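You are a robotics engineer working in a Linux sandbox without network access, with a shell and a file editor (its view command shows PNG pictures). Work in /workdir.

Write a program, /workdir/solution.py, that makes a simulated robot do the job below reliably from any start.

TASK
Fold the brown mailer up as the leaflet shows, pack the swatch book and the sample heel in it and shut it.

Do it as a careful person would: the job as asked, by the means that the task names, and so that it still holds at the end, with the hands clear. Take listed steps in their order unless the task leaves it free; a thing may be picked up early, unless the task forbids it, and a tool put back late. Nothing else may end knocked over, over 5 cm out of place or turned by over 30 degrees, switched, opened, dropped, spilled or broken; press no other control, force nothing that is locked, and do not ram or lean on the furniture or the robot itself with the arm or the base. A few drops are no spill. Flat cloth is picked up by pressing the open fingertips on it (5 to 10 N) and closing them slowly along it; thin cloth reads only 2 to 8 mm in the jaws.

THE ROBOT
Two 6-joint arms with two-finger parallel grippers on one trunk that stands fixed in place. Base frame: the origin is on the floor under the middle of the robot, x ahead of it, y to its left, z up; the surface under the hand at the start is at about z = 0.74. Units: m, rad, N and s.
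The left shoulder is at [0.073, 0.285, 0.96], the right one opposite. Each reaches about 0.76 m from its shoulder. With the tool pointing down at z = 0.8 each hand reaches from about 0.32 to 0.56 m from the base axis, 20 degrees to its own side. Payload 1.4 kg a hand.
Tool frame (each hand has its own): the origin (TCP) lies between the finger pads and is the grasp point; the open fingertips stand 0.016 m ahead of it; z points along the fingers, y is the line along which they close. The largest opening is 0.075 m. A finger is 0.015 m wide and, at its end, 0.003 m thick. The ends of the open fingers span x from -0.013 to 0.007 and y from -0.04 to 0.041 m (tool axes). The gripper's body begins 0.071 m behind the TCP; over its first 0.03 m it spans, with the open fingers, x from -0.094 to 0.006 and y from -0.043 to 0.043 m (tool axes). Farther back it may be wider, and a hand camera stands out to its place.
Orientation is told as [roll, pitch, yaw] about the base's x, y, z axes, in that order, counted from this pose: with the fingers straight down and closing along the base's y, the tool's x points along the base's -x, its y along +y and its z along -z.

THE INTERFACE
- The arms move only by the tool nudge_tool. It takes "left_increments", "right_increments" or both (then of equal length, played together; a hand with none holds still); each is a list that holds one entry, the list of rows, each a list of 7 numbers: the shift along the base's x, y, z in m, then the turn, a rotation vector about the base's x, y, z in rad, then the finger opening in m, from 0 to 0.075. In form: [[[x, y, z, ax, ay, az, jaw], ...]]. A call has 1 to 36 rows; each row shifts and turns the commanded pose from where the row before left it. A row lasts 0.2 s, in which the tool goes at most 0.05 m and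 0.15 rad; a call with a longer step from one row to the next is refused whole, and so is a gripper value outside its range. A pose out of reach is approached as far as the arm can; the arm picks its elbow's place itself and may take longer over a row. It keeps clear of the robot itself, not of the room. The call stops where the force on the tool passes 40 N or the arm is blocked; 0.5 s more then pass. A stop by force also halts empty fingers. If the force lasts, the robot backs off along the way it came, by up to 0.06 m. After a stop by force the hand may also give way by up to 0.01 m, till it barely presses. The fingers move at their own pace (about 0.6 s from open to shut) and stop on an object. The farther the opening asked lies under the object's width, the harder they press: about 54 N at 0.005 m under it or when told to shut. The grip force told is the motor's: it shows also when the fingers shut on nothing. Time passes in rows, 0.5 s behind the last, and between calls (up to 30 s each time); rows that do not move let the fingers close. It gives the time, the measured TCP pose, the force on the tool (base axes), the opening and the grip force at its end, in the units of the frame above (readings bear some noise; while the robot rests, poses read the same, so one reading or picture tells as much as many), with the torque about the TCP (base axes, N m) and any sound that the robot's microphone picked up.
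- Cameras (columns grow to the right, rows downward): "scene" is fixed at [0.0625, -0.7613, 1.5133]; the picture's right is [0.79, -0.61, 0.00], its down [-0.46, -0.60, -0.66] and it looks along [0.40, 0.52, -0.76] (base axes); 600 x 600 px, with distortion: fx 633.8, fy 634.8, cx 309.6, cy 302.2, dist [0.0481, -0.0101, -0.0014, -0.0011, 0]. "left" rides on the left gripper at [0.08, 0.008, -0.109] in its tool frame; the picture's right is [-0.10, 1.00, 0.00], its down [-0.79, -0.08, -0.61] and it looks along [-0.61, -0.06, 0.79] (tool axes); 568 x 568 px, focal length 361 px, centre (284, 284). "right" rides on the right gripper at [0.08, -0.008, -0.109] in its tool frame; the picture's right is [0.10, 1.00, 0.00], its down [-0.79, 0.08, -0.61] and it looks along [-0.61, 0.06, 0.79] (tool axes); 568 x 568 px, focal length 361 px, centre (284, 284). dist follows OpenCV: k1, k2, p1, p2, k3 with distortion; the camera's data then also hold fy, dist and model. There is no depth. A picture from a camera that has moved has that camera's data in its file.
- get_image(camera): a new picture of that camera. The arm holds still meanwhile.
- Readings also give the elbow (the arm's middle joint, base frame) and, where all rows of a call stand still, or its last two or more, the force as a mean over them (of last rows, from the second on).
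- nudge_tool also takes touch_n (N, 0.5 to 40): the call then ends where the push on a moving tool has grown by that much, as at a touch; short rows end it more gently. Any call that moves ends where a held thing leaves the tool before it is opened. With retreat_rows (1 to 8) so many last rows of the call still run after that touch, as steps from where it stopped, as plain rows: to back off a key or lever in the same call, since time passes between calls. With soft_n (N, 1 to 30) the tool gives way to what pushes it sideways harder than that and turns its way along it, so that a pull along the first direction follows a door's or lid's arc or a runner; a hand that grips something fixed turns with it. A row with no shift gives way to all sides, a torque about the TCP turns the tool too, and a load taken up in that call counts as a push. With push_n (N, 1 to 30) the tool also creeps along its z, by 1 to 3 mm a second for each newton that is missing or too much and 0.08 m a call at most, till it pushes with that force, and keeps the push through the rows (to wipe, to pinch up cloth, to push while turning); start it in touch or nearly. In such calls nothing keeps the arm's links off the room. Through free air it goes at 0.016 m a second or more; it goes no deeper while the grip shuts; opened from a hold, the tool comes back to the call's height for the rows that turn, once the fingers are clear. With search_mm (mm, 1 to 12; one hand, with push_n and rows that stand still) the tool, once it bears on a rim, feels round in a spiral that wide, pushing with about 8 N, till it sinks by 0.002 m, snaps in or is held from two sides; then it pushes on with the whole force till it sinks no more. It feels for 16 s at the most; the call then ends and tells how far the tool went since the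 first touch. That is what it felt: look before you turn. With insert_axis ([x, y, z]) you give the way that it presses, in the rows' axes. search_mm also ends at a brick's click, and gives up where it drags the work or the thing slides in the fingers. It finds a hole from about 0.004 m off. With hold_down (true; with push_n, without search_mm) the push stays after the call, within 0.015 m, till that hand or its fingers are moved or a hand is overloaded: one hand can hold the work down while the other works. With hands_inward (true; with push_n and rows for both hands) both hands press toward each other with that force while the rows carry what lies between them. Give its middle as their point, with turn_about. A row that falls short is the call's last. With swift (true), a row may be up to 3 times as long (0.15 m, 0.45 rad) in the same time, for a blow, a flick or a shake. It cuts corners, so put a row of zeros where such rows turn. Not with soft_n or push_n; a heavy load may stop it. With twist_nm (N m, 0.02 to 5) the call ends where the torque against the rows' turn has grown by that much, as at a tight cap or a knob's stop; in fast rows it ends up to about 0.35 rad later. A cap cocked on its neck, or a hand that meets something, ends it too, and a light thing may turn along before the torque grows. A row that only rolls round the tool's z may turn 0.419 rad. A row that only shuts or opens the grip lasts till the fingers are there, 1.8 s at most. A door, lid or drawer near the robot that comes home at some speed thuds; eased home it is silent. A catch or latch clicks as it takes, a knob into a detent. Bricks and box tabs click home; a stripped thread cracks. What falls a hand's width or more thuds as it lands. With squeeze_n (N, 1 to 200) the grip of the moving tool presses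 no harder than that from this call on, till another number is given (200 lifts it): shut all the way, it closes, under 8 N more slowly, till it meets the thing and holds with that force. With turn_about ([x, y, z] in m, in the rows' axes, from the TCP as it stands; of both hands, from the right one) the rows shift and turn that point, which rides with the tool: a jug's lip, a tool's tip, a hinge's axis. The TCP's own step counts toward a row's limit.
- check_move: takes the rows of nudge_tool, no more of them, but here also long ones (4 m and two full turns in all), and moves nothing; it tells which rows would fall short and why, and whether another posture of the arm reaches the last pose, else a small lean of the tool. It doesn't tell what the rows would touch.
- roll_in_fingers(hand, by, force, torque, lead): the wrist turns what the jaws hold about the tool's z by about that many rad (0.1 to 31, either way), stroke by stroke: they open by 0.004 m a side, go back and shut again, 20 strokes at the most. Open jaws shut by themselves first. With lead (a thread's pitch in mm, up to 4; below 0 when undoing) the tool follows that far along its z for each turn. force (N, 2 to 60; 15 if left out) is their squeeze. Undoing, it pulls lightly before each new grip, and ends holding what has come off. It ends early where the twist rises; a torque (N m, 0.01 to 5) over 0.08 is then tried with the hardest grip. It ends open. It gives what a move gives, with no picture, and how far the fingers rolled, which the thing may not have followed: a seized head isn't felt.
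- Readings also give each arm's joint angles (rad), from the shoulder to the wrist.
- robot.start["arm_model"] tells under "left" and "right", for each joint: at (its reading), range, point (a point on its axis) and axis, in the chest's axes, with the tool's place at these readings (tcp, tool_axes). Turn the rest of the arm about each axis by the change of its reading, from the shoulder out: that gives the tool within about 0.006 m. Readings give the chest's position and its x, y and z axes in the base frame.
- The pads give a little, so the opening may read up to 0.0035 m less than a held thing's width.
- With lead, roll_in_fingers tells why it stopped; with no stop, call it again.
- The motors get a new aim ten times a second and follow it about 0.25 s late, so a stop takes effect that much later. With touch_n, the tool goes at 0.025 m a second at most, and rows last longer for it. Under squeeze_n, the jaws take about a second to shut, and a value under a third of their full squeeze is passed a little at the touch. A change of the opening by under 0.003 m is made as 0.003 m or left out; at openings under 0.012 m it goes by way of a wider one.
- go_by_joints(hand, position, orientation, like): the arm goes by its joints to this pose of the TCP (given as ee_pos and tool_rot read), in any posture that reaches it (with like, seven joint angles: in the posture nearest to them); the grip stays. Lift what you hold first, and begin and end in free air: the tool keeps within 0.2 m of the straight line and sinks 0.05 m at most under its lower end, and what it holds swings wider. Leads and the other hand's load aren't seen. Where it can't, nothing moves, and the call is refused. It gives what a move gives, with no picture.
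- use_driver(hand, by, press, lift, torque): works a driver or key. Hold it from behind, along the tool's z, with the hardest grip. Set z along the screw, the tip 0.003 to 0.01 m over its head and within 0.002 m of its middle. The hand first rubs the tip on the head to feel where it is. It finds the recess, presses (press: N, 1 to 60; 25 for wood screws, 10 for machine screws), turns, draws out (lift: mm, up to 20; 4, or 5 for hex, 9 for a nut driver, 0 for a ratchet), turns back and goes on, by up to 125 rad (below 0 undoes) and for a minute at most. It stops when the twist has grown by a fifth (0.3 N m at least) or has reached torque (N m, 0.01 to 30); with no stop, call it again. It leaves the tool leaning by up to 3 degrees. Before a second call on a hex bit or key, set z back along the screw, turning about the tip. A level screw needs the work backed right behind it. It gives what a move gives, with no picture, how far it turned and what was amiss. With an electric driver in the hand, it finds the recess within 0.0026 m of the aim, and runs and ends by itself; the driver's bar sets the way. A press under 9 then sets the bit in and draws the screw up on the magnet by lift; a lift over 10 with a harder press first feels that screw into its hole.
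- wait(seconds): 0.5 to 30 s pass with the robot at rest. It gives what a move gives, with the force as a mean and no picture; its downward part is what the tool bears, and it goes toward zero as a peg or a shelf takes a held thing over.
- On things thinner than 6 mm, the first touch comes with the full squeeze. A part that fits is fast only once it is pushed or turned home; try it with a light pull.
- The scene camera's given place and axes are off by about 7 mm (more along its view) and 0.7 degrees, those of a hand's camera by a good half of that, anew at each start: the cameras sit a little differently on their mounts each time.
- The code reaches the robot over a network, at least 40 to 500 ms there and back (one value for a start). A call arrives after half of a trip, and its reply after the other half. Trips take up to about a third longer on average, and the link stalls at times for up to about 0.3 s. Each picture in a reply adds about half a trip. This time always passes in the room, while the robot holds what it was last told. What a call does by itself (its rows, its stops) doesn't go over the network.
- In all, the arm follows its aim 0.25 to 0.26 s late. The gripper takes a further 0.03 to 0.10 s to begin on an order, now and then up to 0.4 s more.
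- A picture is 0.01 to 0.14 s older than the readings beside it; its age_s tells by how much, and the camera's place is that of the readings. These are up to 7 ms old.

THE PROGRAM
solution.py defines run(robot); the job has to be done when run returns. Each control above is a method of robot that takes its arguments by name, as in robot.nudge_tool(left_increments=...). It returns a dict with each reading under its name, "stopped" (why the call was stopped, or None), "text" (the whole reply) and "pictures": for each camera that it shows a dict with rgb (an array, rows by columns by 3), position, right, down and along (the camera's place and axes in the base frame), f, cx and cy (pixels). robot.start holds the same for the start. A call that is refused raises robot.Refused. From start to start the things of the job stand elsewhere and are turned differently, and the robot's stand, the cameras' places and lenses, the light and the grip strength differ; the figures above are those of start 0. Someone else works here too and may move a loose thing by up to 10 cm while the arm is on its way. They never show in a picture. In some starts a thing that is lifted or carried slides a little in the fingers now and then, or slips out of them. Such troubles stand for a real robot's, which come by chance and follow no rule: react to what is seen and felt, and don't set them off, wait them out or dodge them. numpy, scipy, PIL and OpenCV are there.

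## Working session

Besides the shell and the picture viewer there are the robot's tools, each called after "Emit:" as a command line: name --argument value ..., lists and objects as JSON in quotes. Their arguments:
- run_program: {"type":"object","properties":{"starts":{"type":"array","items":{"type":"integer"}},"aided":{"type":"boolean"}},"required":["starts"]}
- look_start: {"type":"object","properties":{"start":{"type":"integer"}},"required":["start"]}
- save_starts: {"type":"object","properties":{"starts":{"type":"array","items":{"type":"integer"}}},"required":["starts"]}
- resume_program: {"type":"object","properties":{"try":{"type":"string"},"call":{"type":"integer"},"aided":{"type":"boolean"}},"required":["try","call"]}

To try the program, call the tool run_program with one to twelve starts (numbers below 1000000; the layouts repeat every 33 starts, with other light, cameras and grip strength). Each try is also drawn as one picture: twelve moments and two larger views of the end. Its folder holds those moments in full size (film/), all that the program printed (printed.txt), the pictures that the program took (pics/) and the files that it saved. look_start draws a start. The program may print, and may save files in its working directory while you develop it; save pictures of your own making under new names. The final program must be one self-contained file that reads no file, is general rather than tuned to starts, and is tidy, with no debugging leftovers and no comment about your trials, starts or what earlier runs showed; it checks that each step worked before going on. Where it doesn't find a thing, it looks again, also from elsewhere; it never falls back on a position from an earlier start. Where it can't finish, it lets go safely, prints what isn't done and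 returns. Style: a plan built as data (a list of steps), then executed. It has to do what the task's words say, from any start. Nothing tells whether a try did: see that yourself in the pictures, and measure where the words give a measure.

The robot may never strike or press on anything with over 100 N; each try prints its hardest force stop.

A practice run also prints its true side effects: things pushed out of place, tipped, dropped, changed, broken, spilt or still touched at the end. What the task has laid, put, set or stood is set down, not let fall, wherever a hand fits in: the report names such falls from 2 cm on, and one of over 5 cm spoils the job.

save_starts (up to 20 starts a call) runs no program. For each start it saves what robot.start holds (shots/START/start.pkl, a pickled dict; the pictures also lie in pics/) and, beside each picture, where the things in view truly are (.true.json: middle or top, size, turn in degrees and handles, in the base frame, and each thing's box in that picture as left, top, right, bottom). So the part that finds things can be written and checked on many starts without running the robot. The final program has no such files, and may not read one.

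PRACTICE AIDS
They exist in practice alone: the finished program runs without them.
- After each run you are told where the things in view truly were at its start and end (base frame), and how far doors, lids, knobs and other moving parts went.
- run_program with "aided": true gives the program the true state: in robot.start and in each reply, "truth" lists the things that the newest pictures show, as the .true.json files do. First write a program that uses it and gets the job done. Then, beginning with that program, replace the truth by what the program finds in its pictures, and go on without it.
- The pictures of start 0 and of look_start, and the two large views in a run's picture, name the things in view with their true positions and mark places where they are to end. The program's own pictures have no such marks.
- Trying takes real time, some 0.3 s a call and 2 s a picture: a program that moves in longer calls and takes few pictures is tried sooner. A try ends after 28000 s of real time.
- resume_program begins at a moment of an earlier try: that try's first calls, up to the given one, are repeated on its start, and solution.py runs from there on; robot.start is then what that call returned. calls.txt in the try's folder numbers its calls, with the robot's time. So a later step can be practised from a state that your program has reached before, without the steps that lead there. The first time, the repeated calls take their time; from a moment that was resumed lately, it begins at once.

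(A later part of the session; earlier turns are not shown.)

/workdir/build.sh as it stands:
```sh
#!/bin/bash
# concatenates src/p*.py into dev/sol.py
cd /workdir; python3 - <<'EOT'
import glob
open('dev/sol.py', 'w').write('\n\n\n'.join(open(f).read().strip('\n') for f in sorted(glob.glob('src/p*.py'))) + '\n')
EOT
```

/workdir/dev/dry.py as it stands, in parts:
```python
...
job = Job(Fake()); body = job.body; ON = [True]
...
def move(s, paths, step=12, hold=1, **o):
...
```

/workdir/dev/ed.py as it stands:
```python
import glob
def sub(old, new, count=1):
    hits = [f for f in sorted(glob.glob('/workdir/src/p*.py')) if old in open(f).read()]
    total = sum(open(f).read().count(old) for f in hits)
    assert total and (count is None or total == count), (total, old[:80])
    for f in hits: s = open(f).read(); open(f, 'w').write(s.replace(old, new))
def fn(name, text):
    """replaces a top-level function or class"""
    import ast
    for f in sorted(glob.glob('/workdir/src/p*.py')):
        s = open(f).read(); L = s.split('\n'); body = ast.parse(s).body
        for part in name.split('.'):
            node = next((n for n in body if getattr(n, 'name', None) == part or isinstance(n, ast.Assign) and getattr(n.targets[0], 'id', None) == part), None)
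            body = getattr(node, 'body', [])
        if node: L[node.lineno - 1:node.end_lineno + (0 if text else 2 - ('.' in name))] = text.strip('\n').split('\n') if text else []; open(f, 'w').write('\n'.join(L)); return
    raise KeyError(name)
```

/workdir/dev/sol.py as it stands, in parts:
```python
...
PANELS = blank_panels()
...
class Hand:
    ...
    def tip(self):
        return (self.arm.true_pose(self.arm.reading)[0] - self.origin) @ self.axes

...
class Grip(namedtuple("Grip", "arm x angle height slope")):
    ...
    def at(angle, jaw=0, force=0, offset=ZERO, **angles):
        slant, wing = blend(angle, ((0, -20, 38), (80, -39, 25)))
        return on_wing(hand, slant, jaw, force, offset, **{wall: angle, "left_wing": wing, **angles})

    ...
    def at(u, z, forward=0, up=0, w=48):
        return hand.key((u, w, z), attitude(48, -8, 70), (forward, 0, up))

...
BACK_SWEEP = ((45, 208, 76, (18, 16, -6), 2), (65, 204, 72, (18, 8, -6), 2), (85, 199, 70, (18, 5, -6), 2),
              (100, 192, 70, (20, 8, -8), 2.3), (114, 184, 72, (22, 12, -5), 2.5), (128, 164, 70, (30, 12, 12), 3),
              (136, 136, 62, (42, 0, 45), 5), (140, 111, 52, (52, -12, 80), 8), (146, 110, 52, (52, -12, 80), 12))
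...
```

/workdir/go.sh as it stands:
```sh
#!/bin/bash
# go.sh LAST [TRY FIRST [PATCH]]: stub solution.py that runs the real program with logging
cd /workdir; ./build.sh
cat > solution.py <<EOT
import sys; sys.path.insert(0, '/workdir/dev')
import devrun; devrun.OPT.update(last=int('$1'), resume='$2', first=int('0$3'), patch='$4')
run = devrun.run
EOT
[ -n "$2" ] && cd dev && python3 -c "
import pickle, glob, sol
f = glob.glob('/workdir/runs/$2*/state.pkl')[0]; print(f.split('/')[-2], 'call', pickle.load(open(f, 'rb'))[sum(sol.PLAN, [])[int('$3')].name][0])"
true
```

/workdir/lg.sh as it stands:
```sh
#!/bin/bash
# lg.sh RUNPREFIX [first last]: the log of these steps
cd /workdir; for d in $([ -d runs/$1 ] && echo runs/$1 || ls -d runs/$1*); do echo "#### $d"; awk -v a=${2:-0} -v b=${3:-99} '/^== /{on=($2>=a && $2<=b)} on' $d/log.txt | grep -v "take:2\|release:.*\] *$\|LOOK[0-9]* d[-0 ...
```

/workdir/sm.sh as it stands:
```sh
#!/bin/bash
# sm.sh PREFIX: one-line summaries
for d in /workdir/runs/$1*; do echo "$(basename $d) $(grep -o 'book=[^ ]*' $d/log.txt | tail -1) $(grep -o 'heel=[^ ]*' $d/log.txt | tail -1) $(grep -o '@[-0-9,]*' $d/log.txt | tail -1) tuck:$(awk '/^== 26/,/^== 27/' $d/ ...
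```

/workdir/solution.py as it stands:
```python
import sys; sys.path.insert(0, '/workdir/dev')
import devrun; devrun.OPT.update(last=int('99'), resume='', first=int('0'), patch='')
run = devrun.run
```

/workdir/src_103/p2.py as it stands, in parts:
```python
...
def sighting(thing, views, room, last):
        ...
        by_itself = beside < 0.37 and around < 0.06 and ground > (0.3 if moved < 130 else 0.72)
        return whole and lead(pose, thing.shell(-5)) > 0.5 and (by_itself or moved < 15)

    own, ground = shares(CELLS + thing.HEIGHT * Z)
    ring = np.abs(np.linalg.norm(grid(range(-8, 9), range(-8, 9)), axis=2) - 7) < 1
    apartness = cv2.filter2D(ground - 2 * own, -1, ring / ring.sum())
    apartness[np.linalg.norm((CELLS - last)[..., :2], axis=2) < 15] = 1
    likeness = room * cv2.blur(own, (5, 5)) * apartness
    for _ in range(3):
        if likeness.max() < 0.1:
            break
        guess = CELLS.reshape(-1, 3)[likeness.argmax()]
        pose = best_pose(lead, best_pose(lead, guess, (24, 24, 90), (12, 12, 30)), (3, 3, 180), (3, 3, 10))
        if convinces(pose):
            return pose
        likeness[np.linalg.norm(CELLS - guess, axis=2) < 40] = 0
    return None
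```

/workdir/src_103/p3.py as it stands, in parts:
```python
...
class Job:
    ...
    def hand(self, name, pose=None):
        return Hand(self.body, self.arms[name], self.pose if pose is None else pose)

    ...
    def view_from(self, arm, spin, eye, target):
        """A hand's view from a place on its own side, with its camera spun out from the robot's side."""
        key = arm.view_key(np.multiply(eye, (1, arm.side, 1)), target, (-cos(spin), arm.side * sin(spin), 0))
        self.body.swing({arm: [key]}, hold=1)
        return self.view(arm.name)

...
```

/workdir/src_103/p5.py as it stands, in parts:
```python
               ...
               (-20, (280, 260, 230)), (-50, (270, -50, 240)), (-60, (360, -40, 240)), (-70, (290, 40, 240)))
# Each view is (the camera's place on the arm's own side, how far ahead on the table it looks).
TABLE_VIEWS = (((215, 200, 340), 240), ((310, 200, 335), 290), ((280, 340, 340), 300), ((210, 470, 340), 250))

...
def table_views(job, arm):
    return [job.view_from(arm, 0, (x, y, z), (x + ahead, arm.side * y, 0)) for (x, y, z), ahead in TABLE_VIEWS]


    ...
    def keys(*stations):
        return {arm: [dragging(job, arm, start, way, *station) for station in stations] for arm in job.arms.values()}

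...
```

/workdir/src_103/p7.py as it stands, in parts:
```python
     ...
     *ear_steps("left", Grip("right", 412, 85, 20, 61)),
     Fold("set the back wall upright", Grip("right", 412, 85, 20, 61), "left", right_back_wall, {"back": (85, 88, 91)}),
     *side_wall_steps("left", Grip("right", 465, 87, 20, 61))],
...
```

```bash
cd /workdir/dev; python3 - <<'E'
from ed import *
sub('''# Each view is (the camera's place on the arm's own side, how far ahead on the table it looks).
TABLE_VIEWS = (((215, 200, 340), 240), ((310, 200, 335), 290), ((280, 340, 340), 300), ((210, 470, 340), 250))''',
'''# These also give the place on the table that the camera looks at.
TABLE_VIEWS = ((0, (215, 200, 340), (455, 200)), (0, (310, 200, 335), (600, 200)), (0, (280, 340, 340), (580, 340)),
               (0, (210, 470, 340), (460, 470)), (45, (195, 490, 320), (445, 190)))''')
sub('''    return [job.view_from(arm, 0, (x, y, z), (x + ahead, arm.side * y, 0)) for (x, y, z), ahead in TABLE_VIEWS]''',
'''    return [job.view_from(arm, spin, eye, (x, arm.side * y, 0)) for spin, eye, (x, y) in TABLE_VIEWS]''')
sub('''    for _ in range(3):
        hand.move(*keys(BACK_SWEEP[-1:], 1), hold=24)''',
'''    for _ in range(3):
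        lever = np.hypot(*(hand.tip() - PANELS["back"].hinge)[::2])
        hand.move(*keys(BACK_SWEEP[-1:], np.clip(64 / lever, 1, 1.5)), hold=24)''')
sub('''{"back": (85, 88, 91)}''','''{"back": (83, 88, 91)}''')
E
cd ..; ./go.sh 99 103_start32 9; cd dev; python3 dry.py 14 0 0 | tail -30
```

```text
103_start32 call 172
0 find the mailer, the swatch book and the sample heel
```

Emit:
resume_program --try "103_start32" --call 172 --aided true

```text
start 32: the program ran to its end; ended at 1232 s after 386 calls; force stops 0; side effects: none; picture: runs/104_start32/film.png
truly, at the start (base frame, m): brown mailer middle [0.375, -0.167, 0.741], turned -73.0 degrees; swatch book middle [0.433, 0.157, 0.748], turned -175.0 degrees; brown mailer inside top [0.379, -0.166, 0.743], turned -73.0 degrees; sample heel middle [0.411, -0.491, 0.748], turned -3.0 degrees; brown mailer left inner wall middle [0.316, 0.028, 0.741], turned to 0.0 degrees (shut 90.0, open 0.0); brown mailer left wall top middle [0.326, -0.004, 0.741], turned to 0.0 degrees (shut 90.0, open 0.0); brown mailer left outer wall middle [0.336, -0.038, 0.741], turned to 0.0 degrees (shut 90.0, open 0.0); brown mailer left front ear middle [0.248, -0.071, 0.741], turned to -0.0 degrees (shut 90.0, open 0.0); brown mailer left back ear middle [0.428, -0.017, 0.741], turned to 0.0 degrees (shut 90.0, open 0.0); brown mailer front wall middle [0.284, -0.195, 0.741], turned to 0.0 degrees (shut 90.0, open 0.0); brown mailer left lid wing middle [0.524, -0.002, 0.741], turned to 0.0 degrees (shut 90.0, open 0.0); brown mailer back wall middle [0.467, -0.14, 0.741], turned to -0.0 degrees (shut 90.0, open 0.0); brown mailer lid middle [0.557, -0.113, 0.741], turned to 0.0 degrees (shut 90.0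, open 0.0); brown mailer right front ear middle [0.322, -0.317, 0.741], turned to -0.0 degrees (shut 90.0, open 0.0); brown mailer right outer wall middle [0.414, -0.296, 0.741], turned to 0.0 degrees (shut 90.0, open 0.0); brown mailer right inner wall middle [0.434, -0.363, 0.741], turned to 0.0 degrees (shut 90.0, open 0.0)
truly, at the end (base frame, m): brown mailer right wall top middle [0.423, -0.109, 0.804], turned to 90.8 degrees (shut 90.0, open 0.0); brown mailer left wall top middle [0.425, 0.091, 0.805], turned to 86.5 degrees (shut 90.0, open 0.0); brown mailer right outer wall middle [0.423, -0.112, 0.773], turned to 89.6 degrees (shut 90.0, open 0.0); brown mailer left outer wall middle [0.425, 0.095, 0.773], turned to 89.6 degrees (shut 90.0, open 0.0); brown mailer right lid wing middle [0.423, -0.101, 0.779], turned to 89.1 degrees (shut 90.0, open 0.0); brown mailer left lid wing middle [0.424, 0.084, 0.779], turned to 89.1 degrees (shut 90.0, open 0.0); brown mailer left inner wall middle [0.425, 0.088, 0.774], turned to 92.9 degrees (shut 90.0, open 0.0); brown mailer lid middle [0.424, -0.009, 0.802], turned to 90.9 degrees (shut 90.0, open 0.0); brown mailer front wall middle [0.359, -0.008, 0.773], turned to 89.2 degrees (shut 90.0, open 0.0); brown mailer back wall middle [0.487, -0.009, 0.773], turned to 91.2 degrees (shut 90.0, open 0.0); orange t-shirt middle [0.682, 0.343, 0.783], its own corners (two of the hem, then the upper outer ends) [[0.674, 0.437, 0.744], [0.702, 0.333, 0.742], [0.553, 0.423, 0.752], [0.742, 0.412, 0.741]], the middle of its top edge [0.651, 0.233, 0.744], 12% lying open
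truly, parts that move: brown mailer left inner wall turns from 90 (shut) to 0 (open) degrees: 0 at the start, 0 to 108.5 on the way, 92.9 at the end; brown mailer left wall top turns from 90 (shut) to 0 (open) degrees: 0 at the start, 0 to 86.7 on the way, 86.5 at the end; brown mailer left outer wall turns from 90 (shut) to 0 (open) degrees: 0 at the start, -0.1 to 90.5 on the way, 89.6 at the end; brown mailer left front ear turns from 90 (shut) to 0 (open) degrees: -0 at the start, -4.5 to 157.5 on the way, 89.5 at the end; brown mailer left back ear turns from 90 (shut) to 0 (open) degrees: 0 at the start, -27.9 to 135.5 on the way, 89.6 at the end; brown mailer front wall turns from 90 (shut) to 0 (open) degrees: 0 at the start, 0 to 136.9 on the way, 89.2 at the end; brown mailer left lid wing turns from 90 (shut) to 0 (open) degrees: 0 at the start, 0 to 148.1 on the way, 89.1 at the end; brown mailer back wall turns from 90 (shut) to 0 (open) degrees: -0 at the start, -0.3 to 148 on the way, 91.2 at the end
  STOP stopped in row 5 (left hand): the held thing left the tool; the commanded pose is now the measured one
  STOP stopped in row 2 (right hand): the held thing left the tool; the commanded pose is now the measured one
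DONE
END #558 back=91 flap=89 front=89 lbe=90 lfe=90 li=93 lo=90 lt=86 lw=89 lid=91 rbe=90 rfe=90 ri=88 ro=90 rt=91 rw=89
```

```bash
cd /workdir; ./lg.sh 104_start32 9 9 | cut -c1-200; ./lg.sh 104_start32 14 14 | cut -c1-200; ./sm.sh 104; grep -n "orange t-shirt\|leaflet" runs/104_start32/printed.txt | head -3; ./go.sh 99
```

```text
#### runs/104_start32
== 9 fold the back wall up (#172, 0 s)
 #173 release:1 l[9,71,86 e-4,5,0] front=75 back=28 rw=26 @397,-4,-6 book=437,350,748,-160,0 heel=411,-491,748,-3,0
 #178 take:3 l[-17,166,-1 e-2,10,-4] Fl0,1,22=22 
 #181 fold_back:6 Fl2,-1,22=22 
 #183 fold_back:7 r[28,51,29 e-1,-1,-3] lt=2 lbe=-10 back=141 lid=2 rbe=-10
 #184 fold_back:10 r[22,52,24 e-6,0,-8] lbe=-24 back=146 rbe=-24
 #185 fold_back:10 r[22,52,23 e-7,0,-8] lbe=-28 rbe=-28
 #186 fold_back:10 r[21,52,23 e-7,0,-8] 
 #188 fold_back:11 r[99,199,136 e-1,-1,-2] lbe=-14 rbe=-14
 #189 watch:4 back=88
 #191 LOOK2 d0,4,0 back=88(88) lbe=-34(-14) rbe=-13(-14) 
#### runs/104_start32
== 14 set the back wall upright (#250, 583 s)
 #252 LOOK13 d-5,2,0 lfe=87(93) lbe=88(80) rfe=88(94) 
 #254 pinch_flap:3 l[123,71,206 e1,7,4 g59.5] 
 #255 pinch_flap:4 l[122,71,206 e0,7,4 g2.2] back=71 flap=16
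 #256 right_back_wall:3 l[47,71,213 e2,7,4 g2.1] back=92 flap=2
 #257 right_back_wall:4 l[70,71,215 e-1,7,4 g2.1] back=88
 #258 right_back_wall:5 l[71,71,215 e-1,7,5 g40.1] 
 #259 right_back_wall:6 l[65,136,238 e-2,5,6 g40.1] 
 #262 LOOK14 d-4,3,0 back=88(87) lfe=87(93) lbe=88(80) rfe=88(94) 
104_start32 book=423,27,751,179,0 heel=419,-42,751,2,0 @424,-9,0 tuck: lid=81 lid=83 miss: maxF:26 tilt:
```

```bash
cd /workdir; ./go.sh 2; cat solution.py
```

```text
import sys; sys.path.insert(0, '/workdir/dev')
import devrun; devrun.OPT.update(last=int('2'), resume='', first=int('0'), patch='')
run = devrun.run
```

Emit:
run_program --starts '[47,18]' --aided true

```text
start 47: the program ran to its end; ended at 128 s after 79 calls; force stops 0; side effects: none; picture: runs/105_start47/film.png
truly, at the start (base frame, m): brown mailer middle [0.399, 0.0, 0.741], turned -50.0 degrees; swatch book middle [0.244, 0.287, 0.748], turned -24.0 degrees; brown mailer inside top [0.403, 0.003, 0.743], turned -50.0 degrees; sample heel middle [0.654, -0.276, 0.748], turned 49.0 degrees; brown mailer left outer wall middle [0.312, 0.104, 0.741], turned to 0.0 degrees (shut 90.0, open 0.0); brown mailer left wall top middle [0.29, 0.13, 0.741], turned to 0.0 degrees (shut 90.0, open 0.0); brown mailer left inner wall middle [0.268, 0.156, 0.741], turned to 0.0 degrees (shut 90.0, open 0.0); brown mailer left back ear middle [0.389, 0.159, 0.741], turned to 0.0 degrees (shut 90.0, open 0.0); brown mailer left front ear middle [0.245, 0.038, 0.741], turned to -0.0 degrees (shut 90.0, open 0.0); brown mailer back wall middle [0.473, 0.062, 0.741], turned to -0.0 degrees (shut 90.0, open 0.0); brown mailer front wall middle [0.327, -0.061, 0.741], turned to 0.0 degrees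 (shut 90.0, open 0.0); brown mailer left lid wing middle [0.471, 0.212, 0.741], turned to 0.0 degrees (shut 90.0, open 0.0); brown mailer lid middle [0.544, 0.123, 0.741], turned to 0.0 degrees (shut 90.0, open 0.0); brown mailer right outer wall middle [0.486, -0.103, 0.741], turned to 0.0 degrees (shut 90.0, open 0.0); brown mailer right back ear middle [0.554, -0.037, 0.741], turned to 0.0 degrees (shut 90.0, open 0.0); brown mailer right front ear middle [0.41, -0.159, 0.741], turned to -0.0 degrees (shut 90.0, open 0.0)
truly, at the end (base frame, m): brown mailer middle [0.399, 0.0, 0.741], turned -50.0 degrees; swatch book middle [0.444, 0.421, 0.748], turned 21.0 degrees; brown mailer inside top [0.403, 0.003, 0.743], turned -50.0 degrees; sample heel middle [0.654, -0.276, 0.748], turned 49.0 degrees; brown mailer left back ear middle [0.389, 0.159, 0.741], turned to 0.0 degrees (shut 90.0, open 0.0); brown mailer right front ear middle [0.41, -0.159, 0.741], turned to -0.0 degrees (shut 90.0, open 0.0); brown mailer left lid wing middle [0.471, 0.212, 0.741], turned to 0.0 degrees (shut 90.0, open 0.0); brown mailer left inner wall middle [0.268, 0.156, 0.741], turned to 0.0 degrees (shut 90.0, open 0.0); brown mailer left wall top middle [0.29, 0.13, 0.741], turned to 0.0 degrees (shut 90.0, open 0.0); brown mailer left outer wall middle [0.312, 0.104, 0.741], turned to 0.0 degrees (shut 90.0, open 0.0); brown mailer right wall top middle [0.509, -0.129, 0.741], turned to 0.0 degrees (shut 90.0, open 0.0); brown mailer right inner wall middle [0.531, -0.156, 0.741], turned to 0.0 degrees (shut 90.0, open 0.0); brown mailer right outer wall middle [0.486, -0.103, 0.741], turned to 0.0 degrees (shut 90.0, open 0.0); brown mailer front wall middle [0.327, -0.061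, 0.741], turned to 0.0 degrees (shut 90.0, open 0.0); brown mailer back wall middle [0.473, 0.062, 0.741], turned to -0.0 degrees (shut 90.0, open 0.0); brown mailer lid middle [0.544, 0.123, 0.741], turned to 0.0 degrees (shut 90.0, open 0.0)
truly, parts that move: brown mailer left outer wall turns from 90 (shut) to 0 (open) degrees: 0 at the start, 0 to 0 on the way, 0 at the end; brown mailer left wall top turns from 90 (shut) to 0 (open) degrees: 0 at the start, 0 to 0 on the way, 0 at the end; brown mailer left inner wall turns from 90 (shut) to 0 (open) degrees: 0 at the start, 0 to 0 on the way, 0 at the end; brown mailer left back ear turns from 90 (shut) to 0 (open) degrees: 0 at the start, 0 to 0 on the way, 0 at the end; brown mailer left front ear turns from 90 (shut) to 0 (open) degrees: -0 at the start, -0 to -0 on the way, -0 at the end; brown mailer back wall turns from 90 (shut) to 0 (open) degrees: -0 at the start, -0 to -0 on the way, -0 at the end; brown mailer front wall turns from 90 (shut) to 0 (open) degrees: 0 at the start, 0 to 0 on the way, 0 at the end; brown mailer left lid wing turns from 90 (shut) to 0 (open) degrees: 0 at the start, 0 to 0 on the way, 0 at the end
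  STOP None  short by 0.02 m and 0.07 rad; no clear posture reaches the last pose from here; it does with the tool turned by [-0.07, 0.244, -0.035] rad about the base axe
END #79

start 18: the program ran to its end; ended at 141 s after 78 calls; force stops 0; side effects: none; picture: runs/105_start18/film.png
truly, at the start (base frame, m): brown mailer middle [0.321, -0.091, 0.741], turned -74.0 degrees; swatch book middle [0.328, 0.269, 0.748], turned -176.0 degrees; brown mailer inside top [0.325, -0.09, 0.743], turned -74.0 degrees; sample heel middle [0.285, -0.443, 0.748], turned -5.0 degrees; brown mailer right front ear middle [0.266, -0.241, 0.741], turned to -0.0 degrees (shut 90.0, open 0.0); brown mailer right wall top middle [0.367, -0.254, 0.741], turned to 0.0 degrees (shut 90.0, open 0.0); brown mailer right outer wall middle [0.358, -0.221, 0.741], turned to 0.0 degrees (shut 90.0, open 0.0); brown mailer right inner wall middle [0.377, -0.287, 0.741], turned to 0.0 degrees (shut 90.0, open 0.0); brown mailer left wall top middle [0.274, 0.072, 0.741], turned to 0.0 degrees (shut 90.0, open 0.0); brown mailer left outer wall middle [0.284, 0.039, 0.741], turned to 0.0 degrees (shut 90.0, open 0.0); brown mailer left inner wall middle [0.265, 0.105, 0.741], turned to 0.0 degrees (shut 90.0, open 0.0); brown mailer left front ear middle [0.195, 0.007, 0.741], turned to -0.0 degrees (shut 90.0, open 0.0); brown mailer left back ear middle [0.376, 0.059, 0.741], turned to 0.0 degrees (shut 90.0, open 0.0); brown mailer front wall middle [0.229, -0.117, 0.741], turned to 0.0 degrees (shut 90.0, open 0.0); brown mailer right back ear middle [0.447, -0.189, 0.741], turned to 0.0 degrees (shut 90.0, open 0.0); brown mailer back wall middle [0.413, -0.065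, 0.741], turned to -0.0 degrees (shut 90.0, open 0.0)
truly, at the end (base frame, m): brown mailer middle [0.321, -0.091, 0.741], turned -74.0 degrees; swatch book middle [0.37, 0.376, 0.748], turned -160.0 degrees; brown mailer inside top [0.325, -0.09, 0.743], turned -74.0 degrees; sample heel middle [0.285, -0.443, 0.748], turned -5.0 degrees; brown mailer right wall top middle [0.367, -0.254, 0.741], turned to 0.0 degrees (shut 90.0, open 0.0); brown mailer right outer wall middle [0.358, -0.221, 0.741], turned to 0.0 degrees (shut 90.0, open 0.0); brown mailer right inner wall middle [0.377, -0.287, 0.741], turned to 0.0 degrees (shut 90.0, open 0.0); brown mailer right back ear middle [0.447, -0.189, 0.741], turned to 0.0 degrees (shut 90.0, open 0.0); brown mailer right front ear middle [0.266, -0.241, 0.741], turned to -0.0 degrees (shut 90.0, open 0.0); brown mailer right lid wing middle [0.536, -0.15, 0.741], turned to 0.0 degrees (shut 90.0, open 0.0); brown mailer back wall middle [0.413, -0.065, 0.741], turned to -0.0 degrees (shut 90.0, open 0.0); brown mailer left back ear middle [0.376, 0.059, 0.741], turned to 0.0 degrees (shut 90.0, open 0.0); brown mailer left inner wall middle [0.265, 0.105, 0.741], turned to 0.0 degrees (shut 90.0, open 0.0); brown mailer left lid wing middle [0.472, 0.073, 0.741], turned to 0.0 degrees (shut 90.0, open 0.0); brown mailer left wall top middle [0.274, 0.072, 0.741], turned to 0.0 degrees (shut 90.0, open 0.0); brown mailer front wall middle [0.229, -0.117, 0.741], turned to 0.0 degrees (shut 90.0, open 0.0)
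truly, parts that move: brown mailer right front ear turns from 90 (shut) to 0 (open) degrees: -0 at the start, -0 to -0 on the way, -0 at the end; brown mailer right wall top turns from 90 (shut) to 0 (open) degrees: 0 at the start, 0 to 0 on the way, 0 at the end; brown mailer right outer wall turns from 90 (shut) to 0 (open) degrees: 0 at the start, 0 to 0 on the way, 0 at the end; brown mailer right inner wall turns from 90 (shut) to 0 (open) degrees: 0 at the start, 0 to 0 on the way, 0 at the end; brown mailer left wall top turns from 90 (shut) to 0 (open) degrees: 0 at the start, 0 to 0 on the way, 0 at the end; brown mailer left outer wall turns from 90 (shut) to 0 (open) degrees: 0 at the start, 0 to 0 on the way, 0 at the end; brown mailer left inner wall turns from 90 (shut) to 0 (open) degrees: 0 at the start, 0 to 0 on the way, 0 at the end; brown mailer left front ear turns from 90 (shut) to 0 (open) degrees: -0 at the start, -0 to -0 on the way, -0 at the end
END #78
```

```bash
cd /workdir; ./build.sh; cp dev/sol.py solution.py; rm -rf src_106; cp -r src src_106; wc solution.py; grep -n "truth\|open(" solution.py
```

```text
 1590  8740 73260 solution.py
```

Emit:
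run_program --starts '[113,119,120,122,129,101,103,106,108,109]'

```text
start 113: the program ran to its end; ended at 305 s after 235 calls; force stops 0; side effects: none; picture: runs/106_start113/film.png
truly, at the start (base frame, m): brown mailer middle [0.399, 0.0, 0.741], turned -50.0 degrees; swatch book middle [0.244, 0.287, 0.748], turned -24.0 degrees; brown mailer inside top [0.403, 0.003, 0.743], turned -50.0 degrees; sample heel middle [0.654, -0.276, 0.748], turned 49.0 degrees; brown mailer left back ear middle [0.389, 0.159, 0.741], turned to 0.0 degrees (shut 90.0, open 0.0); brown mailer left lid wing middle [0.471, 0.212, 0.741], turned to 0.0 degrees (shut 90.0, open 0.0); brown mailer left wall top middle [0.29, 0.13, 0.741], turned to 0.0 degrees (shut 90.0, open 0.0); brown mailer left outer wall middle [0.312, 0.104, 0.741], turned to 0.0 degrees (shut 90.0, open 0.0); brown mailer left inner wall middle [0.268, 0.156, 0.741], turned to 0.0 degrees (shut 90.0, open 0.0); brown mailer back wall middle [0.473, 0.062, 0.741], turned to -0.0 degrees (shut 90.0, open 0.0); brown mailer lid middle [0.544, 0.123, 0.741], turned to 0.0 degrees (shut 90.0, open 0.0); brown mailer left front ear middle [0.245, 0.038, 0.741], turned to -0.0 degrees (shut 90.0, open 0.0); brown mailer tuck flap middle [0.613, 0.181, 0.741], turned to -0.0 degrees (shut 90.0, open 0.0); brown mailer front wall middle [0.327, -0.061, 0.741], turned to 0.0 degrees (shut 90.0, open 0.0); brown mailer right back ear middle [0.554, -0.037, 0.741], turned to 0.0 degrees (shut 90.0, open 0.0); brown mailer right lid wing middle [0.62, 0.035, 0.741], turned to 0.0 degrees (shut 90.0, open 0.0)
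truly, at the end (base frame, m): brown mailer middle [0.399, 0.0, 0.741], turned -50.0 degrees; swatch book middle [0.18, 0.218, 0.748], turned -21.0 degrees; brown mailer inside top [0.403, 0.003, 0.743], turned -50.0 degrees; sample heel middle [0.654, -0.276, 0.748], turned 49.0 degrees; brown mailer left back ear middle [0.389, 0.159, 0.741], turned to 0.0 degrees (shut 90.0, open 0.0); brown mailer right front ear middle [0.41, -0.159, 0.741], turned to -0.0 degrees (shut 90.0, open 0.0); brown mailer left lid wing middle [0.471, 0.212, 0.741], turned to 0.0 degrees (shut 90.0, open 0.0); brown mailer left inner wall middle [0.268, 0.156, 0.741], turned to 0.0 degrees (shut 90.0, open 0.0); brown mailer left wall top middle [0.29, 0.13, 0.741], turned to 0.0 degrees (shut 90.0, open 0.0); brown mailer left outer wall middle [0.312, 0.104, 0.741], turned to 0.0 degrees (shut 90.0, open 0.0); brown mailer right wall top middle [0.509, -0.129, 0.741], turned to 0.0 degrees (shut 90.0, open 0.0); brown mailer right inner wall middle [0.531, -0.156, 0.741], turned to 0.0 degrees (shut 90.0, open 0.0); brown mailer right outer wall middle [0.486, -0.103, 0.741], turned to 0.0 degrees (shut 90.0, open 0.0); brown mailer front wall middle [0.327, -0.061, 0.741], turned to 0.0 degrees (shut 90.0, open 0.0); brown mailer back wall middle [0.473, 0.062, 0.741], turned to -0.0 degrees (shut 90.0, open 0.0); brown mailer lid middle [0.544, 0.123, 0.741], turned to 0.0 degrees (shut 90.0, open 0.0)
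truly, parts that move: brown mailer left back ear turns from 90 (shut) to 0 (open) degrees: 0 at the start, 0 to 0 on the way, 0 at the end; brown mailer left lid wing turns from 90 (shut) to 0 (open) degrees: 0 at the start, 0 to 0 on the way, 0 at the end; brown mailer left wall top turns from 90 (shut) to 0 (open) degrees: 0 at the start, 0 to 0 on the way, 0 at the end; brown mailer left outer wall turns from 90 (shut) to 0 (open) degrees: 0 at the start, 0 to 0 on the way, 0 at the end; brown mailer left inner wall turns from 90 (shut) to 0 (open) degrees: 0 at the start, 0 to 0 on the way, 0 at the end; brown mailer back wall turns from 90 (shut) to 0 (open) degrees: -0 at the start, -0 to -0 on the way, -0 at the end; brown mailer lid turns from 90 (shut) to 0 (open) degrees: 0 at the start, 0 to 0 on the way, 0 at the end; brown mailer left front ear turns from 90 (shut) to 0 (open) degrees: -0 at the start, -0 to -0 on the way, -0 at the end
Could not set the swatch book aside: the arm can't get there.
Not done: set the swatch book aside; set the sample heel aside; slide the blank within reach of both hands; pry the right lid wing up; break the front wall's crease; break the back wall's crease; turn the mailer square to the robot; fold the front wall up; fold the back wall up; turn the right front ear in; turn the right back ear in; turn the left front ear in; turn the left back ear in; set the back wall upright; pry the left inner wall up; roll the left side wall over; bend the right lid wing back; pry the right inner wall up; roll the right side wall over; pack the sample heel; pack the swatch book; fold the tuck flap; fold the right lid wing; fold the left lid wing; draw the mailer nearer; tuck the wings and the flap in; press the lid shut

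start 119: the program ran to its end; ended at 1271 s after 561 calls; force stops 0; side effects: none; picture: runs/106_start119/film.png
truly, at the start (base frame, m): brown mailer middle [0.456, -0.014, 0.741], turned -166.0 degrees; swatch book middle [0.465, 0.208, 0.748], turned 3.0 degrees; brown mailer inside top [0.457, -0.018, 0.743], turned -166.0 degrees; sample heel middle [0.422, -0.449, 0.748], turned -11.0 degrees; brown mailer right back ear middle [0.354, -0.136, 0.741], turned to 0.0 degrees (shut 90.0, open 0.0); brown mailer right inner wall middle [0.258, -0.063, 0.741], turned to 0.0 degrees (shut 90.0, open 0.0); brown mailer right wall top middle [0.291, -0.055, 0.741], turned to 0.0 degrees (shut 90.0, open 0.0); brown mailer right lid wing middle [0.389, -0.227, 0.741], turned to 0.0 degrees (shut 90.0, open 0.0); brown mailer right outer wall middle [0.325, -0.047, 0.741], turned to -0.0 degrees (shut 90.0, open 0.0); brown mailer back wall middle [0.479, -0.107, 0.741], turned to -0.0 degrees (shut 90.0, open 0.0); brown mailer lid middle [0.501, -0.198, 0.741], turned to 0.0 degrees (shut 90.0, open 0.0); brown mailer right front ear middle [0.308, 0.046, 0.741], turned to -0.0 degrees (shut 90.0, open 0.0); brown mailer tuck flap middle [0.523, -0.286, 0.741], turned to -0.0 degrees (shut 90.0, open 0.0); brown mailer front wall middle [0.433, 0.078, 0.741], turned to 0.0 degrees (shut 90.0, open 0.0); brown mailer left lid wing middle [0.614, -0.172, 0.741], turned to 0.0 degrees (shut 90.0, open 0.0); brown mailer left back ear middle [0.603, -0.075, 0.741], turned to 0.0 degrees (shut 90.0, open 0.0)
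truly, at the end (base frame, m): brown mailer right wall top middle [0.429, -0.113, 0.804], turned to 91.5 degrees (shut 90.0, open 0.0); brown mailer left wall top middle [0.432, 0.088, 0.804], turned to 90.8 degrees (shut 90.0, open 0.0); brown mailer right outer wall middle [0.429, -0.116, 0.773], turned to 89.6 degrees (shut 90.0, open 0.0); brown mailer right lid wing middle [0.429, -0.105, 0.779], turned to 89.1 degrees (shut 90.0, open 0.0); brown mailer left outer wall middle [0.432, 0.091, 0.773], turned to 89.6 degrees (shut 90.0, open 0.0); brown mailer left lid wing middle [0.432, 0.08, 0.779], turned to 89.1 degrees (shut 90.0, open 0.0); brown mailer left inner wall middle [0.432, 0.084, 0.773], turned to 88.5 degrees (shut 90.0, open 0.0); brown mailer lid middle [0.431, -0.012, 0.802], turned to 90.9 degrees (shut 90.0, open 0.0); brown mailer front wall middle [0.366, -0.011, 0.773], turned to 89.2 degrees (shut 90.0, open 0.0); brown mailer tuck flap middle [0.369, -0.011, 0.772], turned to 88.7 degrees (shut 90.0, open 0.0); brown mailer back wall middle [0.494, -0.013, 0.773], turned to 91.2 degrees (shut 90.0, open 0.0); orange t-shirt middle [0.682, 0.394, 0.784], its own corners (two of the hem, then the upper outer ends) [[0.674, 0.487, 0.744], [0.702, 0.383, 0.742], [0.554, 0.474, 0.752], [0.742, 0.462, 0.741]], the middle of its top edge [0.651, 0.283, 0.744], 12% lying open
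truly, parts that move: brown mailer right back ear turns from 90 (shut) to 0 (open) degrees: 0 at the start, -68.3 to 149 on the way, 89.6 at the end; brown mailer right inner wall turns from 90 (shut) to 0 (open) degrees: 0 at the start, 0 to 108.4 on the way, 87.8 at the end; brown mailer right wall top turns from 90 (shut) to 0 (open) degrees: 0 at the start, 0 to 98.5 on the way, 91.5 at the end; brown mailer right lid wing turns from 90 (shut) to 0 (open) degrees: 0 at the start, -30.2 to 148.4 on the way, 89.1 at the end; brown mailer right outer wall turns from 90 (shut) to 0 (open) degrees: -0 at the start, -0 to 90.4 on the way, 89.6 at the end; brown mailer back wall turns from 90 (shut) to 0 (open) degrees: -0 at the start, -0.3 to 159.1 on the way, 91.2 at the end; brown mailer lid turns from 90 (shut) to 0 (open) degrees: 0 at the start, -9.7 to 90.9 on the way, 90.9 at the end; brown mailer right front ear turns from 90 (shut) to 0 (open) degrees: -0 at the start, -4 to 158.3 on the way, 89.6 at the end
The mailer is folded, packed and shut.

start 120: the program ran to its end; ended at 1299 s after 569 calls; force stops 0; side effects: none; picture: runs/106_start120/film.png
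truly, at the start (base frame, m): brown mailer middle [0.474, -0.17, 0.741], turned -1.0 degrees; swatch book middle [0.416, 0.236, 0.748], turned 35.0 degrees; brown mailer inside top [0.474, -0.166, 0.743], turned -1.0 degrees; sample heel middle [0.412, -0.467, 0.748], turned -31.0 degrees; brown mailer left front ear middle [0.344, -0.262, 0.741], turned to -0.0 degrees (shut 90.0, open 0.0); brown mailer tuck flap middle [0.479, 0.11, 0.741], turned to -0.0 degrees (shut 90.0, open 0.0); orange t-shirt middle [0.683, 0.393, 0.784], its own corners (two of the hem, then the upper outer ends) [[0.675, 0.487, 0.744], [0.702, 0.383, 0.742], [0.554, 0.474, 0.752], [0.742, 0.462, 0.741]], the middle of its top edge [0.651, 0.283, 0.744], 12% lying open; brown mailer left lid wing middle [0.362, 0.023, 0.741], turned to 0.0 degrees (shut 90.0, open 0.0); brown mailer left inner wall middle [0.27, -0.166, 0.741], turned to 0.0 degrees (shut 90.0, open 0.0); brown mailer left wall top middle [0.304, -0.167, 0.741], turned to 0.0 degrees (shut 90.0, open 0.0); brown mailer front wall middle [0.472, -0.265, 0.741], turned to 0.0 degrees (shut 90.0, open 0.0)
truly, at the end (base frame, m): brown mailer right wall top middle [0.416, -0.106, 0.804], turned to 92.7 degrees (shut 90.0, open 0.0); brown mailer left wall top middle [0.417, 0.095, 0.804], turned to 91.2 degrees (shut 90.0, open 0.0); brown mailer right outer wall middle [0.416, -0.109, 0.773], turned to 89.6 degrees (shut 90.0, open 0.0); brown mailer right lid wing middle [0.416, -0.098, 0.779], turned to 89.0 degrees (shut 90.0, open 0.0); brown mailer left outer wall middle [0.417, 0.098, 0.773], turned to 89.6 degrees (shut 90.0, open 0.0); brown mailer left lid wing middle [0.417, 0.087, 0.779], turned to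 89.1 degrees (shut 90.0, open 0.0); brown mailer left inner wall middle [0.417, 0.091, 0.773], turned to 88.1 degrees (shut 90.0, open 0.0); brown mailer lid middle [0.417, -0.005, 0.802], turned to 90.9 degrees (shut 90.0, open 0.0); brown mailer front wall middle [0.352, -0.005, 0.773], turned to 89.2 degrees (shut 90.0, open 0.0); brown mailer back wall middle [0.48, -0.006, 0.773], turned to 91.2 degrees (shut 90.0, open 0.0); orange t-shirt middle [0.683, 0.393, 0.784], its own corners (two of the hem, then the upper outer ends) [[0.675, 0.487, 0.744], [0.702, 0.383, 0.742], [0.554, 0.474, 0.752], [0.742, 0.462, 0.741]], the middle of its top edge [0.651, 0.283, 0.744], 12% lying open
truly, parts that move: brown mailer left front ear turns from 90 (shut) to 0 (open) degrees: -0 at the start, -2.9 to 156.1 on the way, 89.6 at the end; brown mailer tuck flap turns from 90 (shut) to 0 (open) degrees: -0 at the start, -0 to 126.4 on the way, 88.7 at the end; brown mailer left lid wing turns from 90 (shut) to 0 (open) degrees: 0 at the start, 0 to 144.5 on the way, 89.1 at the end; brown mailer left inner wall turns from 90 (shut) to 0 (open) degrees: 0 at the start, 0 to 106.3 on the way, 88.1 at the end; brown mailer left wall top turns from 90 (shut) to 0 (open) degrees: 0 at the start, 0 to 98.4 on the way, 91.2 at the end; brown mailer front wall turns from 90 (shut) to 0 (open) degrees: 0 at the start, 0 to 135.9 on the way, 89.2 at the end; brown mailer left outer wall turns from 90 (shut) to 0 (open) degrees: -0 at the start, -0 to 90.4 on the way, 89.6 at the end; brown mailer left back ear turns from 90 (shut) to 0 (open) degrees: 0 at the start, -67.5 to 147.5 on the way, 89.6 at the end
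The mailer is folded, packed and shut.

start 122: the program ran to its end; ended at 1172 s after 599 calls; force stops 1, the hardest at 45 N; side effects: none; picture: runs/106_start122/film.png
truly, at the start (base frame, m): brown mailer middle [0.294, -0.025, 0.741], turned -78.0 degrees; swatch book middle [0.347, 0.318, 0.748], turned 147.0 degrees; brown mailer inside top [0.297, -0.024, 0.743], turned -78.0 degrees; sample heel middle [0.297, -0.39, 0.748], turned -9.0 degrees; brown mailer right wall top middle [0.328, -0.191, 0.741], turned to 0.0 degrees (shut 90.0, open 0.0); brown mailer right inner wall middle [0.335, -0.224, 0.741], turned to 0.0 degrees (shut 90.0, open 0.0); brown mailer right outer wall middle [0.321, -0.157, 0.741], turned to 0.0 degrees (shut 90.0, open 0.0); brown mailer left back ear middle [0.359, 0.121, 0.741], turned to 0.0 degrees (shut 90.0, open 0.0); brown mailer left outer wall middle [0.266, 0.108, 0.741], turned to 0.0 degrees (shut 90.0, open 0.0); brown mailer left wall top middle [0.259, 0.142, 0.741], turned to 0.0 degrees (shut 90.0, open 0.0); brown mailer right back ear middle [0.412, -0.131, 0.741], turned to 0.0 degrees (shut 90.0, open 0.0); brown mailer left inner wall middle [0.252, 0.175, 0.741], turned to 0.0 degrees (shut 90.0, open 0.0); brown mailer back wall middle [0.387, -0.005, 0.741], turned to -0.0 degrees (shut 90.0, open 0.0); brown mailer right front ear middle [0.228, -0.17, 0.741], turned to -0.0 degrees (shut 90.0, open 0.0); brown mailer left lid wing middle [0.457, 0.128, 0.741], turned to 0.0 degrees (shut 90.0, open 0.0); brown mailer left front ear middle [0.175, 0.082, 0.741], turned to -0.0 degrees (shut 90.0, open 0.0)
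truly, at the end (base frame, m): brown mailer right wall top middle [0.419, -0.1, 0.804], turned to 90.8 degrees (shut 90.0, open 0.0); brown mailer left wall top middle [0.421, 0.1, 0.804], turned to 91.7 degrees (shut 90.0, open 0.0); brown mailer right outer wall middle [0.419, -0.103, 0.773], turned to 89.6 degrees (shut 90.0, open 0.0); brown mailer right lid wing middle [0.419, -0.092, 0.779], turned to 89.1 degrees (shut 90.0, open 0.0); brown mailer right inner wall middle [0.419, -0.096, 0.773], turned to 88.5 degrees (shut 90.0, open 0.0); brown mailer left outer wall middle [0.421, 0.104, 0.773], turned to 89.6 degrees (shut 90.0, open 0.0); brown mailer left lid wing middle [0.421, 0.093, 0.779], turned to 89.0 degrees (shut 90.0, open 0.0); brown mailer left inner wall middle [0.421, 0.097, 0.773], turned to 87.6 degrees (shut 90.0, open 0.0); brown mailer lid middle [0.42, 0.0, 0.802], turned to 90.9 degrees (shut 90.0, open 0.0); brown mailer front wall middle [0.355, 0.001, 0.773], turned to 89.2 degrees (shut 90.0, open 0.0); brown mailer back wall middle [0.483, 0.0, 0.773], turned to 91.2 degrees (shut 90.0, open 0.0); orange t-shirt middle [0.584, 0.43, 0.777], its own corners (two of the hem, then the upper outer ends) [[0.575, 0.537, 0.743], [0.602, 0.433, 0.742], [0.449, 0.501, 0.755], [0.643, 0.512, 0.741]], the middle of its top edge [0.552, 0.327, 0.743], 13% lying open; red cloth middle [0.532, -0.527, 0.762], its own corners [[0.52, -0.541, 0.741], [0.622, -0.518, 0.741], [0.434, -0.544, 0.759], [0.426, -0.546, 0.742]], 19% lying open; mailer leaflet middle [0.78, -0.082, 0.873], turned -78.0 degrees
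truly, parts that move: brown mailer right wall top turns from 90 (shut) to 0 (open) degrees: 0 at the start, 0 to 98.6 on the way, 90.8 at the end; brown mailer right inner wall turns from 90 (shut) to 0 (open) degrees: 0 at the start, 0 to 109.2 on the way, 88.5 at the end; brown mailer right outer wall turns from 90 (shut) to 0 (open) degrees: 0 at the start, 0 to 90.4 on the way, 89.6 at the end; brown mailer left back ear turns from 90 (shut) to 0 (open) degrees: 0 at the start, -54.9 to 147.5 on the way, 89.6 at the end; brown mailer left outer wall turns from 90 (shut) to 0 (open) degrees: 0 at the start, 0 to 90.5 on the way, 89.6 at the end; brown mailer left wall top turns from 90 (shut) to 0 (open) degrees: 0 at the start, 0 to 97.8 on the way, 91.7 at the end; brown mailer right back ear turns from 90 (shut) to 0 (open) degrees: 0 at the start, -54.9 to 137.4 on the way, 89.6 at the end; brown mailer left inner wall turns from 90 (shut) to 0 (open) degrees: 0 at the start, 0 to 110.7 on the way, 87.6 at the end
The mailer is folded, packed and shut.

start 129: the program ran to its end; ended at 2253 s after 1089 calls; force stops 2, the hardest at 42 N; side effects: work shirt was pushed out of place; picture: runs/106_start129/film.png
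truly, at the start (base frame, m): brown mailer middle [0.359, -0.229, 0.741], turned -122.0 degrees; swatch book middle [0.412, 0.152, 0.748], turned 141.0 degrees; brown mailer inside top [0.362, -0.232, 0.743], turned -122.0 degrees; sample heel middle [0.351, -0.558, 0.748], turned 10.0 degrees; brown mailer left front ear middle [0.347, -0.071, 0.741], turned to -0.0 degrees (shut 90.0, open 0.0); brown mailer left wall top middle [0.449, -0.085, 0.741], turned to 0.0 degrees (shut 90.0, open 0.0); brown mailer left inner wall middle [0.467, -0.056, 0.741], turned to 0.0 degrees (shut 90.0, open 0.0); brown mailer front wall middle [0.278, -0.179, 0.741], turned to 0.0 degrees (shut 90.0, open 0.0); brown mailer left outer wall middle [0.43, -0.115, 0.741], turned to 0.0 degrees (shut 90.0, open 0.0); brown mailer right inner wall middle [0.251, -0.403, 0.741], turned to 0.0 degrees (shut 90.0, open 0.0); brown mailer right wall top middle [0.269, -0.374, 0.741], turned to 0.0 degrees (shut 90.0, open 0.0); brown mailer left back ear middle [0.507, -0.17, 0.741], turned to 0.0 degrees (shut 90.0, open 0.0); brown mailer right outer wall middle [0.288, -0.344, 0.741], turned to 0.0 degrees (shut 90.0, open 0.0); brown mailer right back ear middle [0.371, -0.388, 0.741], turned to 0.0 degrees (shut 90.0, open 0.0); brown mailer right front ear middle [0.211, -0.289, 0.741], turned to -0.0 degrees (shut 90.0, open 0.0); brown mailer back wall middle [0.44, -0.28, 0.741], turned to -0.0 degrees (shut 90.0, open 0.0)
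truly, at the end (base frame, m): brown mailer middle [0.477, -0.005, 0.741], turned -90.0 degrees; swatch book middle [0.392, 0.353, 0.748], turned -161.0 degrees; brown mailer inside top [0.481, -0.005, 0.743], turned -90.0 degrees; sample heel middle [0.475, -0.033, 0.751], turned -1.0 degrees; brown mailer left lid wing middle [0.544, 0.11, 0.868], turned to 0.0 degrees (shut 90.0, open 0.0); brown mailer right lid wing middle [0.546, -0.121, 0.868], turned to -8.0 degrees (shut 90.0, open 0.0); brown mailer left wall top middle [0.477, 0.095, 0.804], turned to 91.4 degrees (shut 90.0, open 0.0); brown mailer right wall top middle [0.477, -0.105, 0.804], turned to 91.7 degrees (shut 90.0, open 0.0); brown mailer left outer wall middle [0.477, 0.099, 0.773], turned to 89.6 degrees (shut 90.0, open 0.0); brown mailer right outer wall middle [0.477, -0.109, 0.773], turned to 89.6 degrees (shut 90.0, open 0.0); brown mailer left inner wall middle [0.477, 0.091, 0.773], turned to 88.0 degrees (shut 90.0, open 0.0); brown mailer right inner wall middle [0.477, -0.101, 0.773], turned to 87.6 degrees (shut 90.0, open 0.0); brown mailer tuck flap middle [0.546, -0.005, 0.957], turned to 0.6 degrees (shut 90.0, open 0.0); brown mailer left back ear middle [0.513, 0.095, 0.772], turned to 89.6 degrees (shut 90.0, open 0.0); brown mailer right back ear middle [0.512, -0.105, 0.772], turned to 89.6 degrees (shut 90.0, open 0.0); brown mailer lid middle [0.543, -0.005, 0.867], turned to -0.9 degrees (shut 90.0, open 0.0)
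truly, parts that move: brown mailer left front ear turns from 90 (shut) to 0 (open) degrees: -0 at the start, -4.4 to 151 on the way, 89.6 at the end; brown mailer left wall top turns from 90 (shut) to 0 (open) degrees: 0 at the start, 0 to 98.3 on the way, 91.4 at the end; brown mailer left inner wall turns from 90 (shut) to 0 (open) degrees: 0 at the start, 0 to 111.3 on the way, 88 at the end; brown mailer front wall turns from 90 (shut) to 0 (open) degrees: 0 at the start, 0 to 136.9 on the way, 90.5 at the end; brown mailer left outer wall turns from 90 (shut) to 0 (open) degrees: 0 at the start, 0 to 90.4 on the way, 89.6 at the end; brown mailer right inner wall turns from 90 (shut) to 0 (open) degrees: 0 at the start, 0 to 108.3 on the way, 87.6 at the end; brown mailer right wall top turns from 90 (shut) to 0 (open) degrees: 0 at the start, 0 to 98.4 on the way, 91.7 at the end; brown mailer left back ear turns from 90 (shut) to 0 (open) degrees: 0 at the start, -68.8 to 146 on the way, 89.6 at the end
Could not pack the swatch book: the swatch book doesn't stay where it is.
Not done: pack the swatch book; fold the tuck flap; fold the right lid wing; fold the left lid wing; draw the mailer nearer; tuck the wings and the flap in; press the lid shut

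start 101: the program ran to its end; ended at 1216 s after 573 calls; force stops 0; side effects: none; picture: runs/106_start101/film.png
truly, at the start (base frame, m): brown mailer middle [0.347, -0.077, 0.741], turned -68.0 degrees; swatch book middle [0.409, 0.19, 0.748], turned -15.0 degrees; brown mailer inside top [0.351, -0.076, 0.743], turned -68.0 degrees; sample heel middle [0.323, -0.499, 0.748], turned 23.0 degrees; brown mailer right front ear middle [0.309, -0.232, 0.741], turned to -0.0 degrees (shut 90.0, open 0.0); brown mailer left outer wall middle [0.296, 0.048, 0.741], turned to 0.0 degrees (shut 90.0, open 0.0); brown mailer left wall top middle [0.283, 0.08, 0.741], turned to 0.0 degrees (shut 90.0, open 0.0); brown mailer left front ear middle [0.211, 0.006, 0.741], turned to -0.0 degrees (shut 90.0, open 0.0); brown mailer left inner wall middle [0.27, 0.111, 0.741], turned to 0.0 degrees (shut 90.0, open 0.0); brown mailer right outer wall middle [0.398, -0.202, 0.741], turned to 0.0 degrees (shut 90.0, open 0.0); brown mailer right wall top middle [0.412, -0.235, 0.741], turned to 0.0 degrees (shut 90.0, open 0.0); brown mailer right inner wall middle [0.425, -0.266, 0.741], turned to 0.0 degrees (shut 90.0, open 0.0); brown mailer left back ear middle [0.385, 0.077, 0.741], turned to 0.0 degrees (shut 90.0, open 0.0); brown mailer front wall middle [0.259, -0.114, 0.741], turned to 0.0 degrees (shut 90.0, open 0.0); brown mailer back wall middle [0.436, -0.041, 0.741], turned to -0.0 degrees (shut 90.0, open 0.0); brown mailer right back ear middle [0.483, -0.161, 0.741], turned to 0.0 degrees (shut 90.0, open 0.0)
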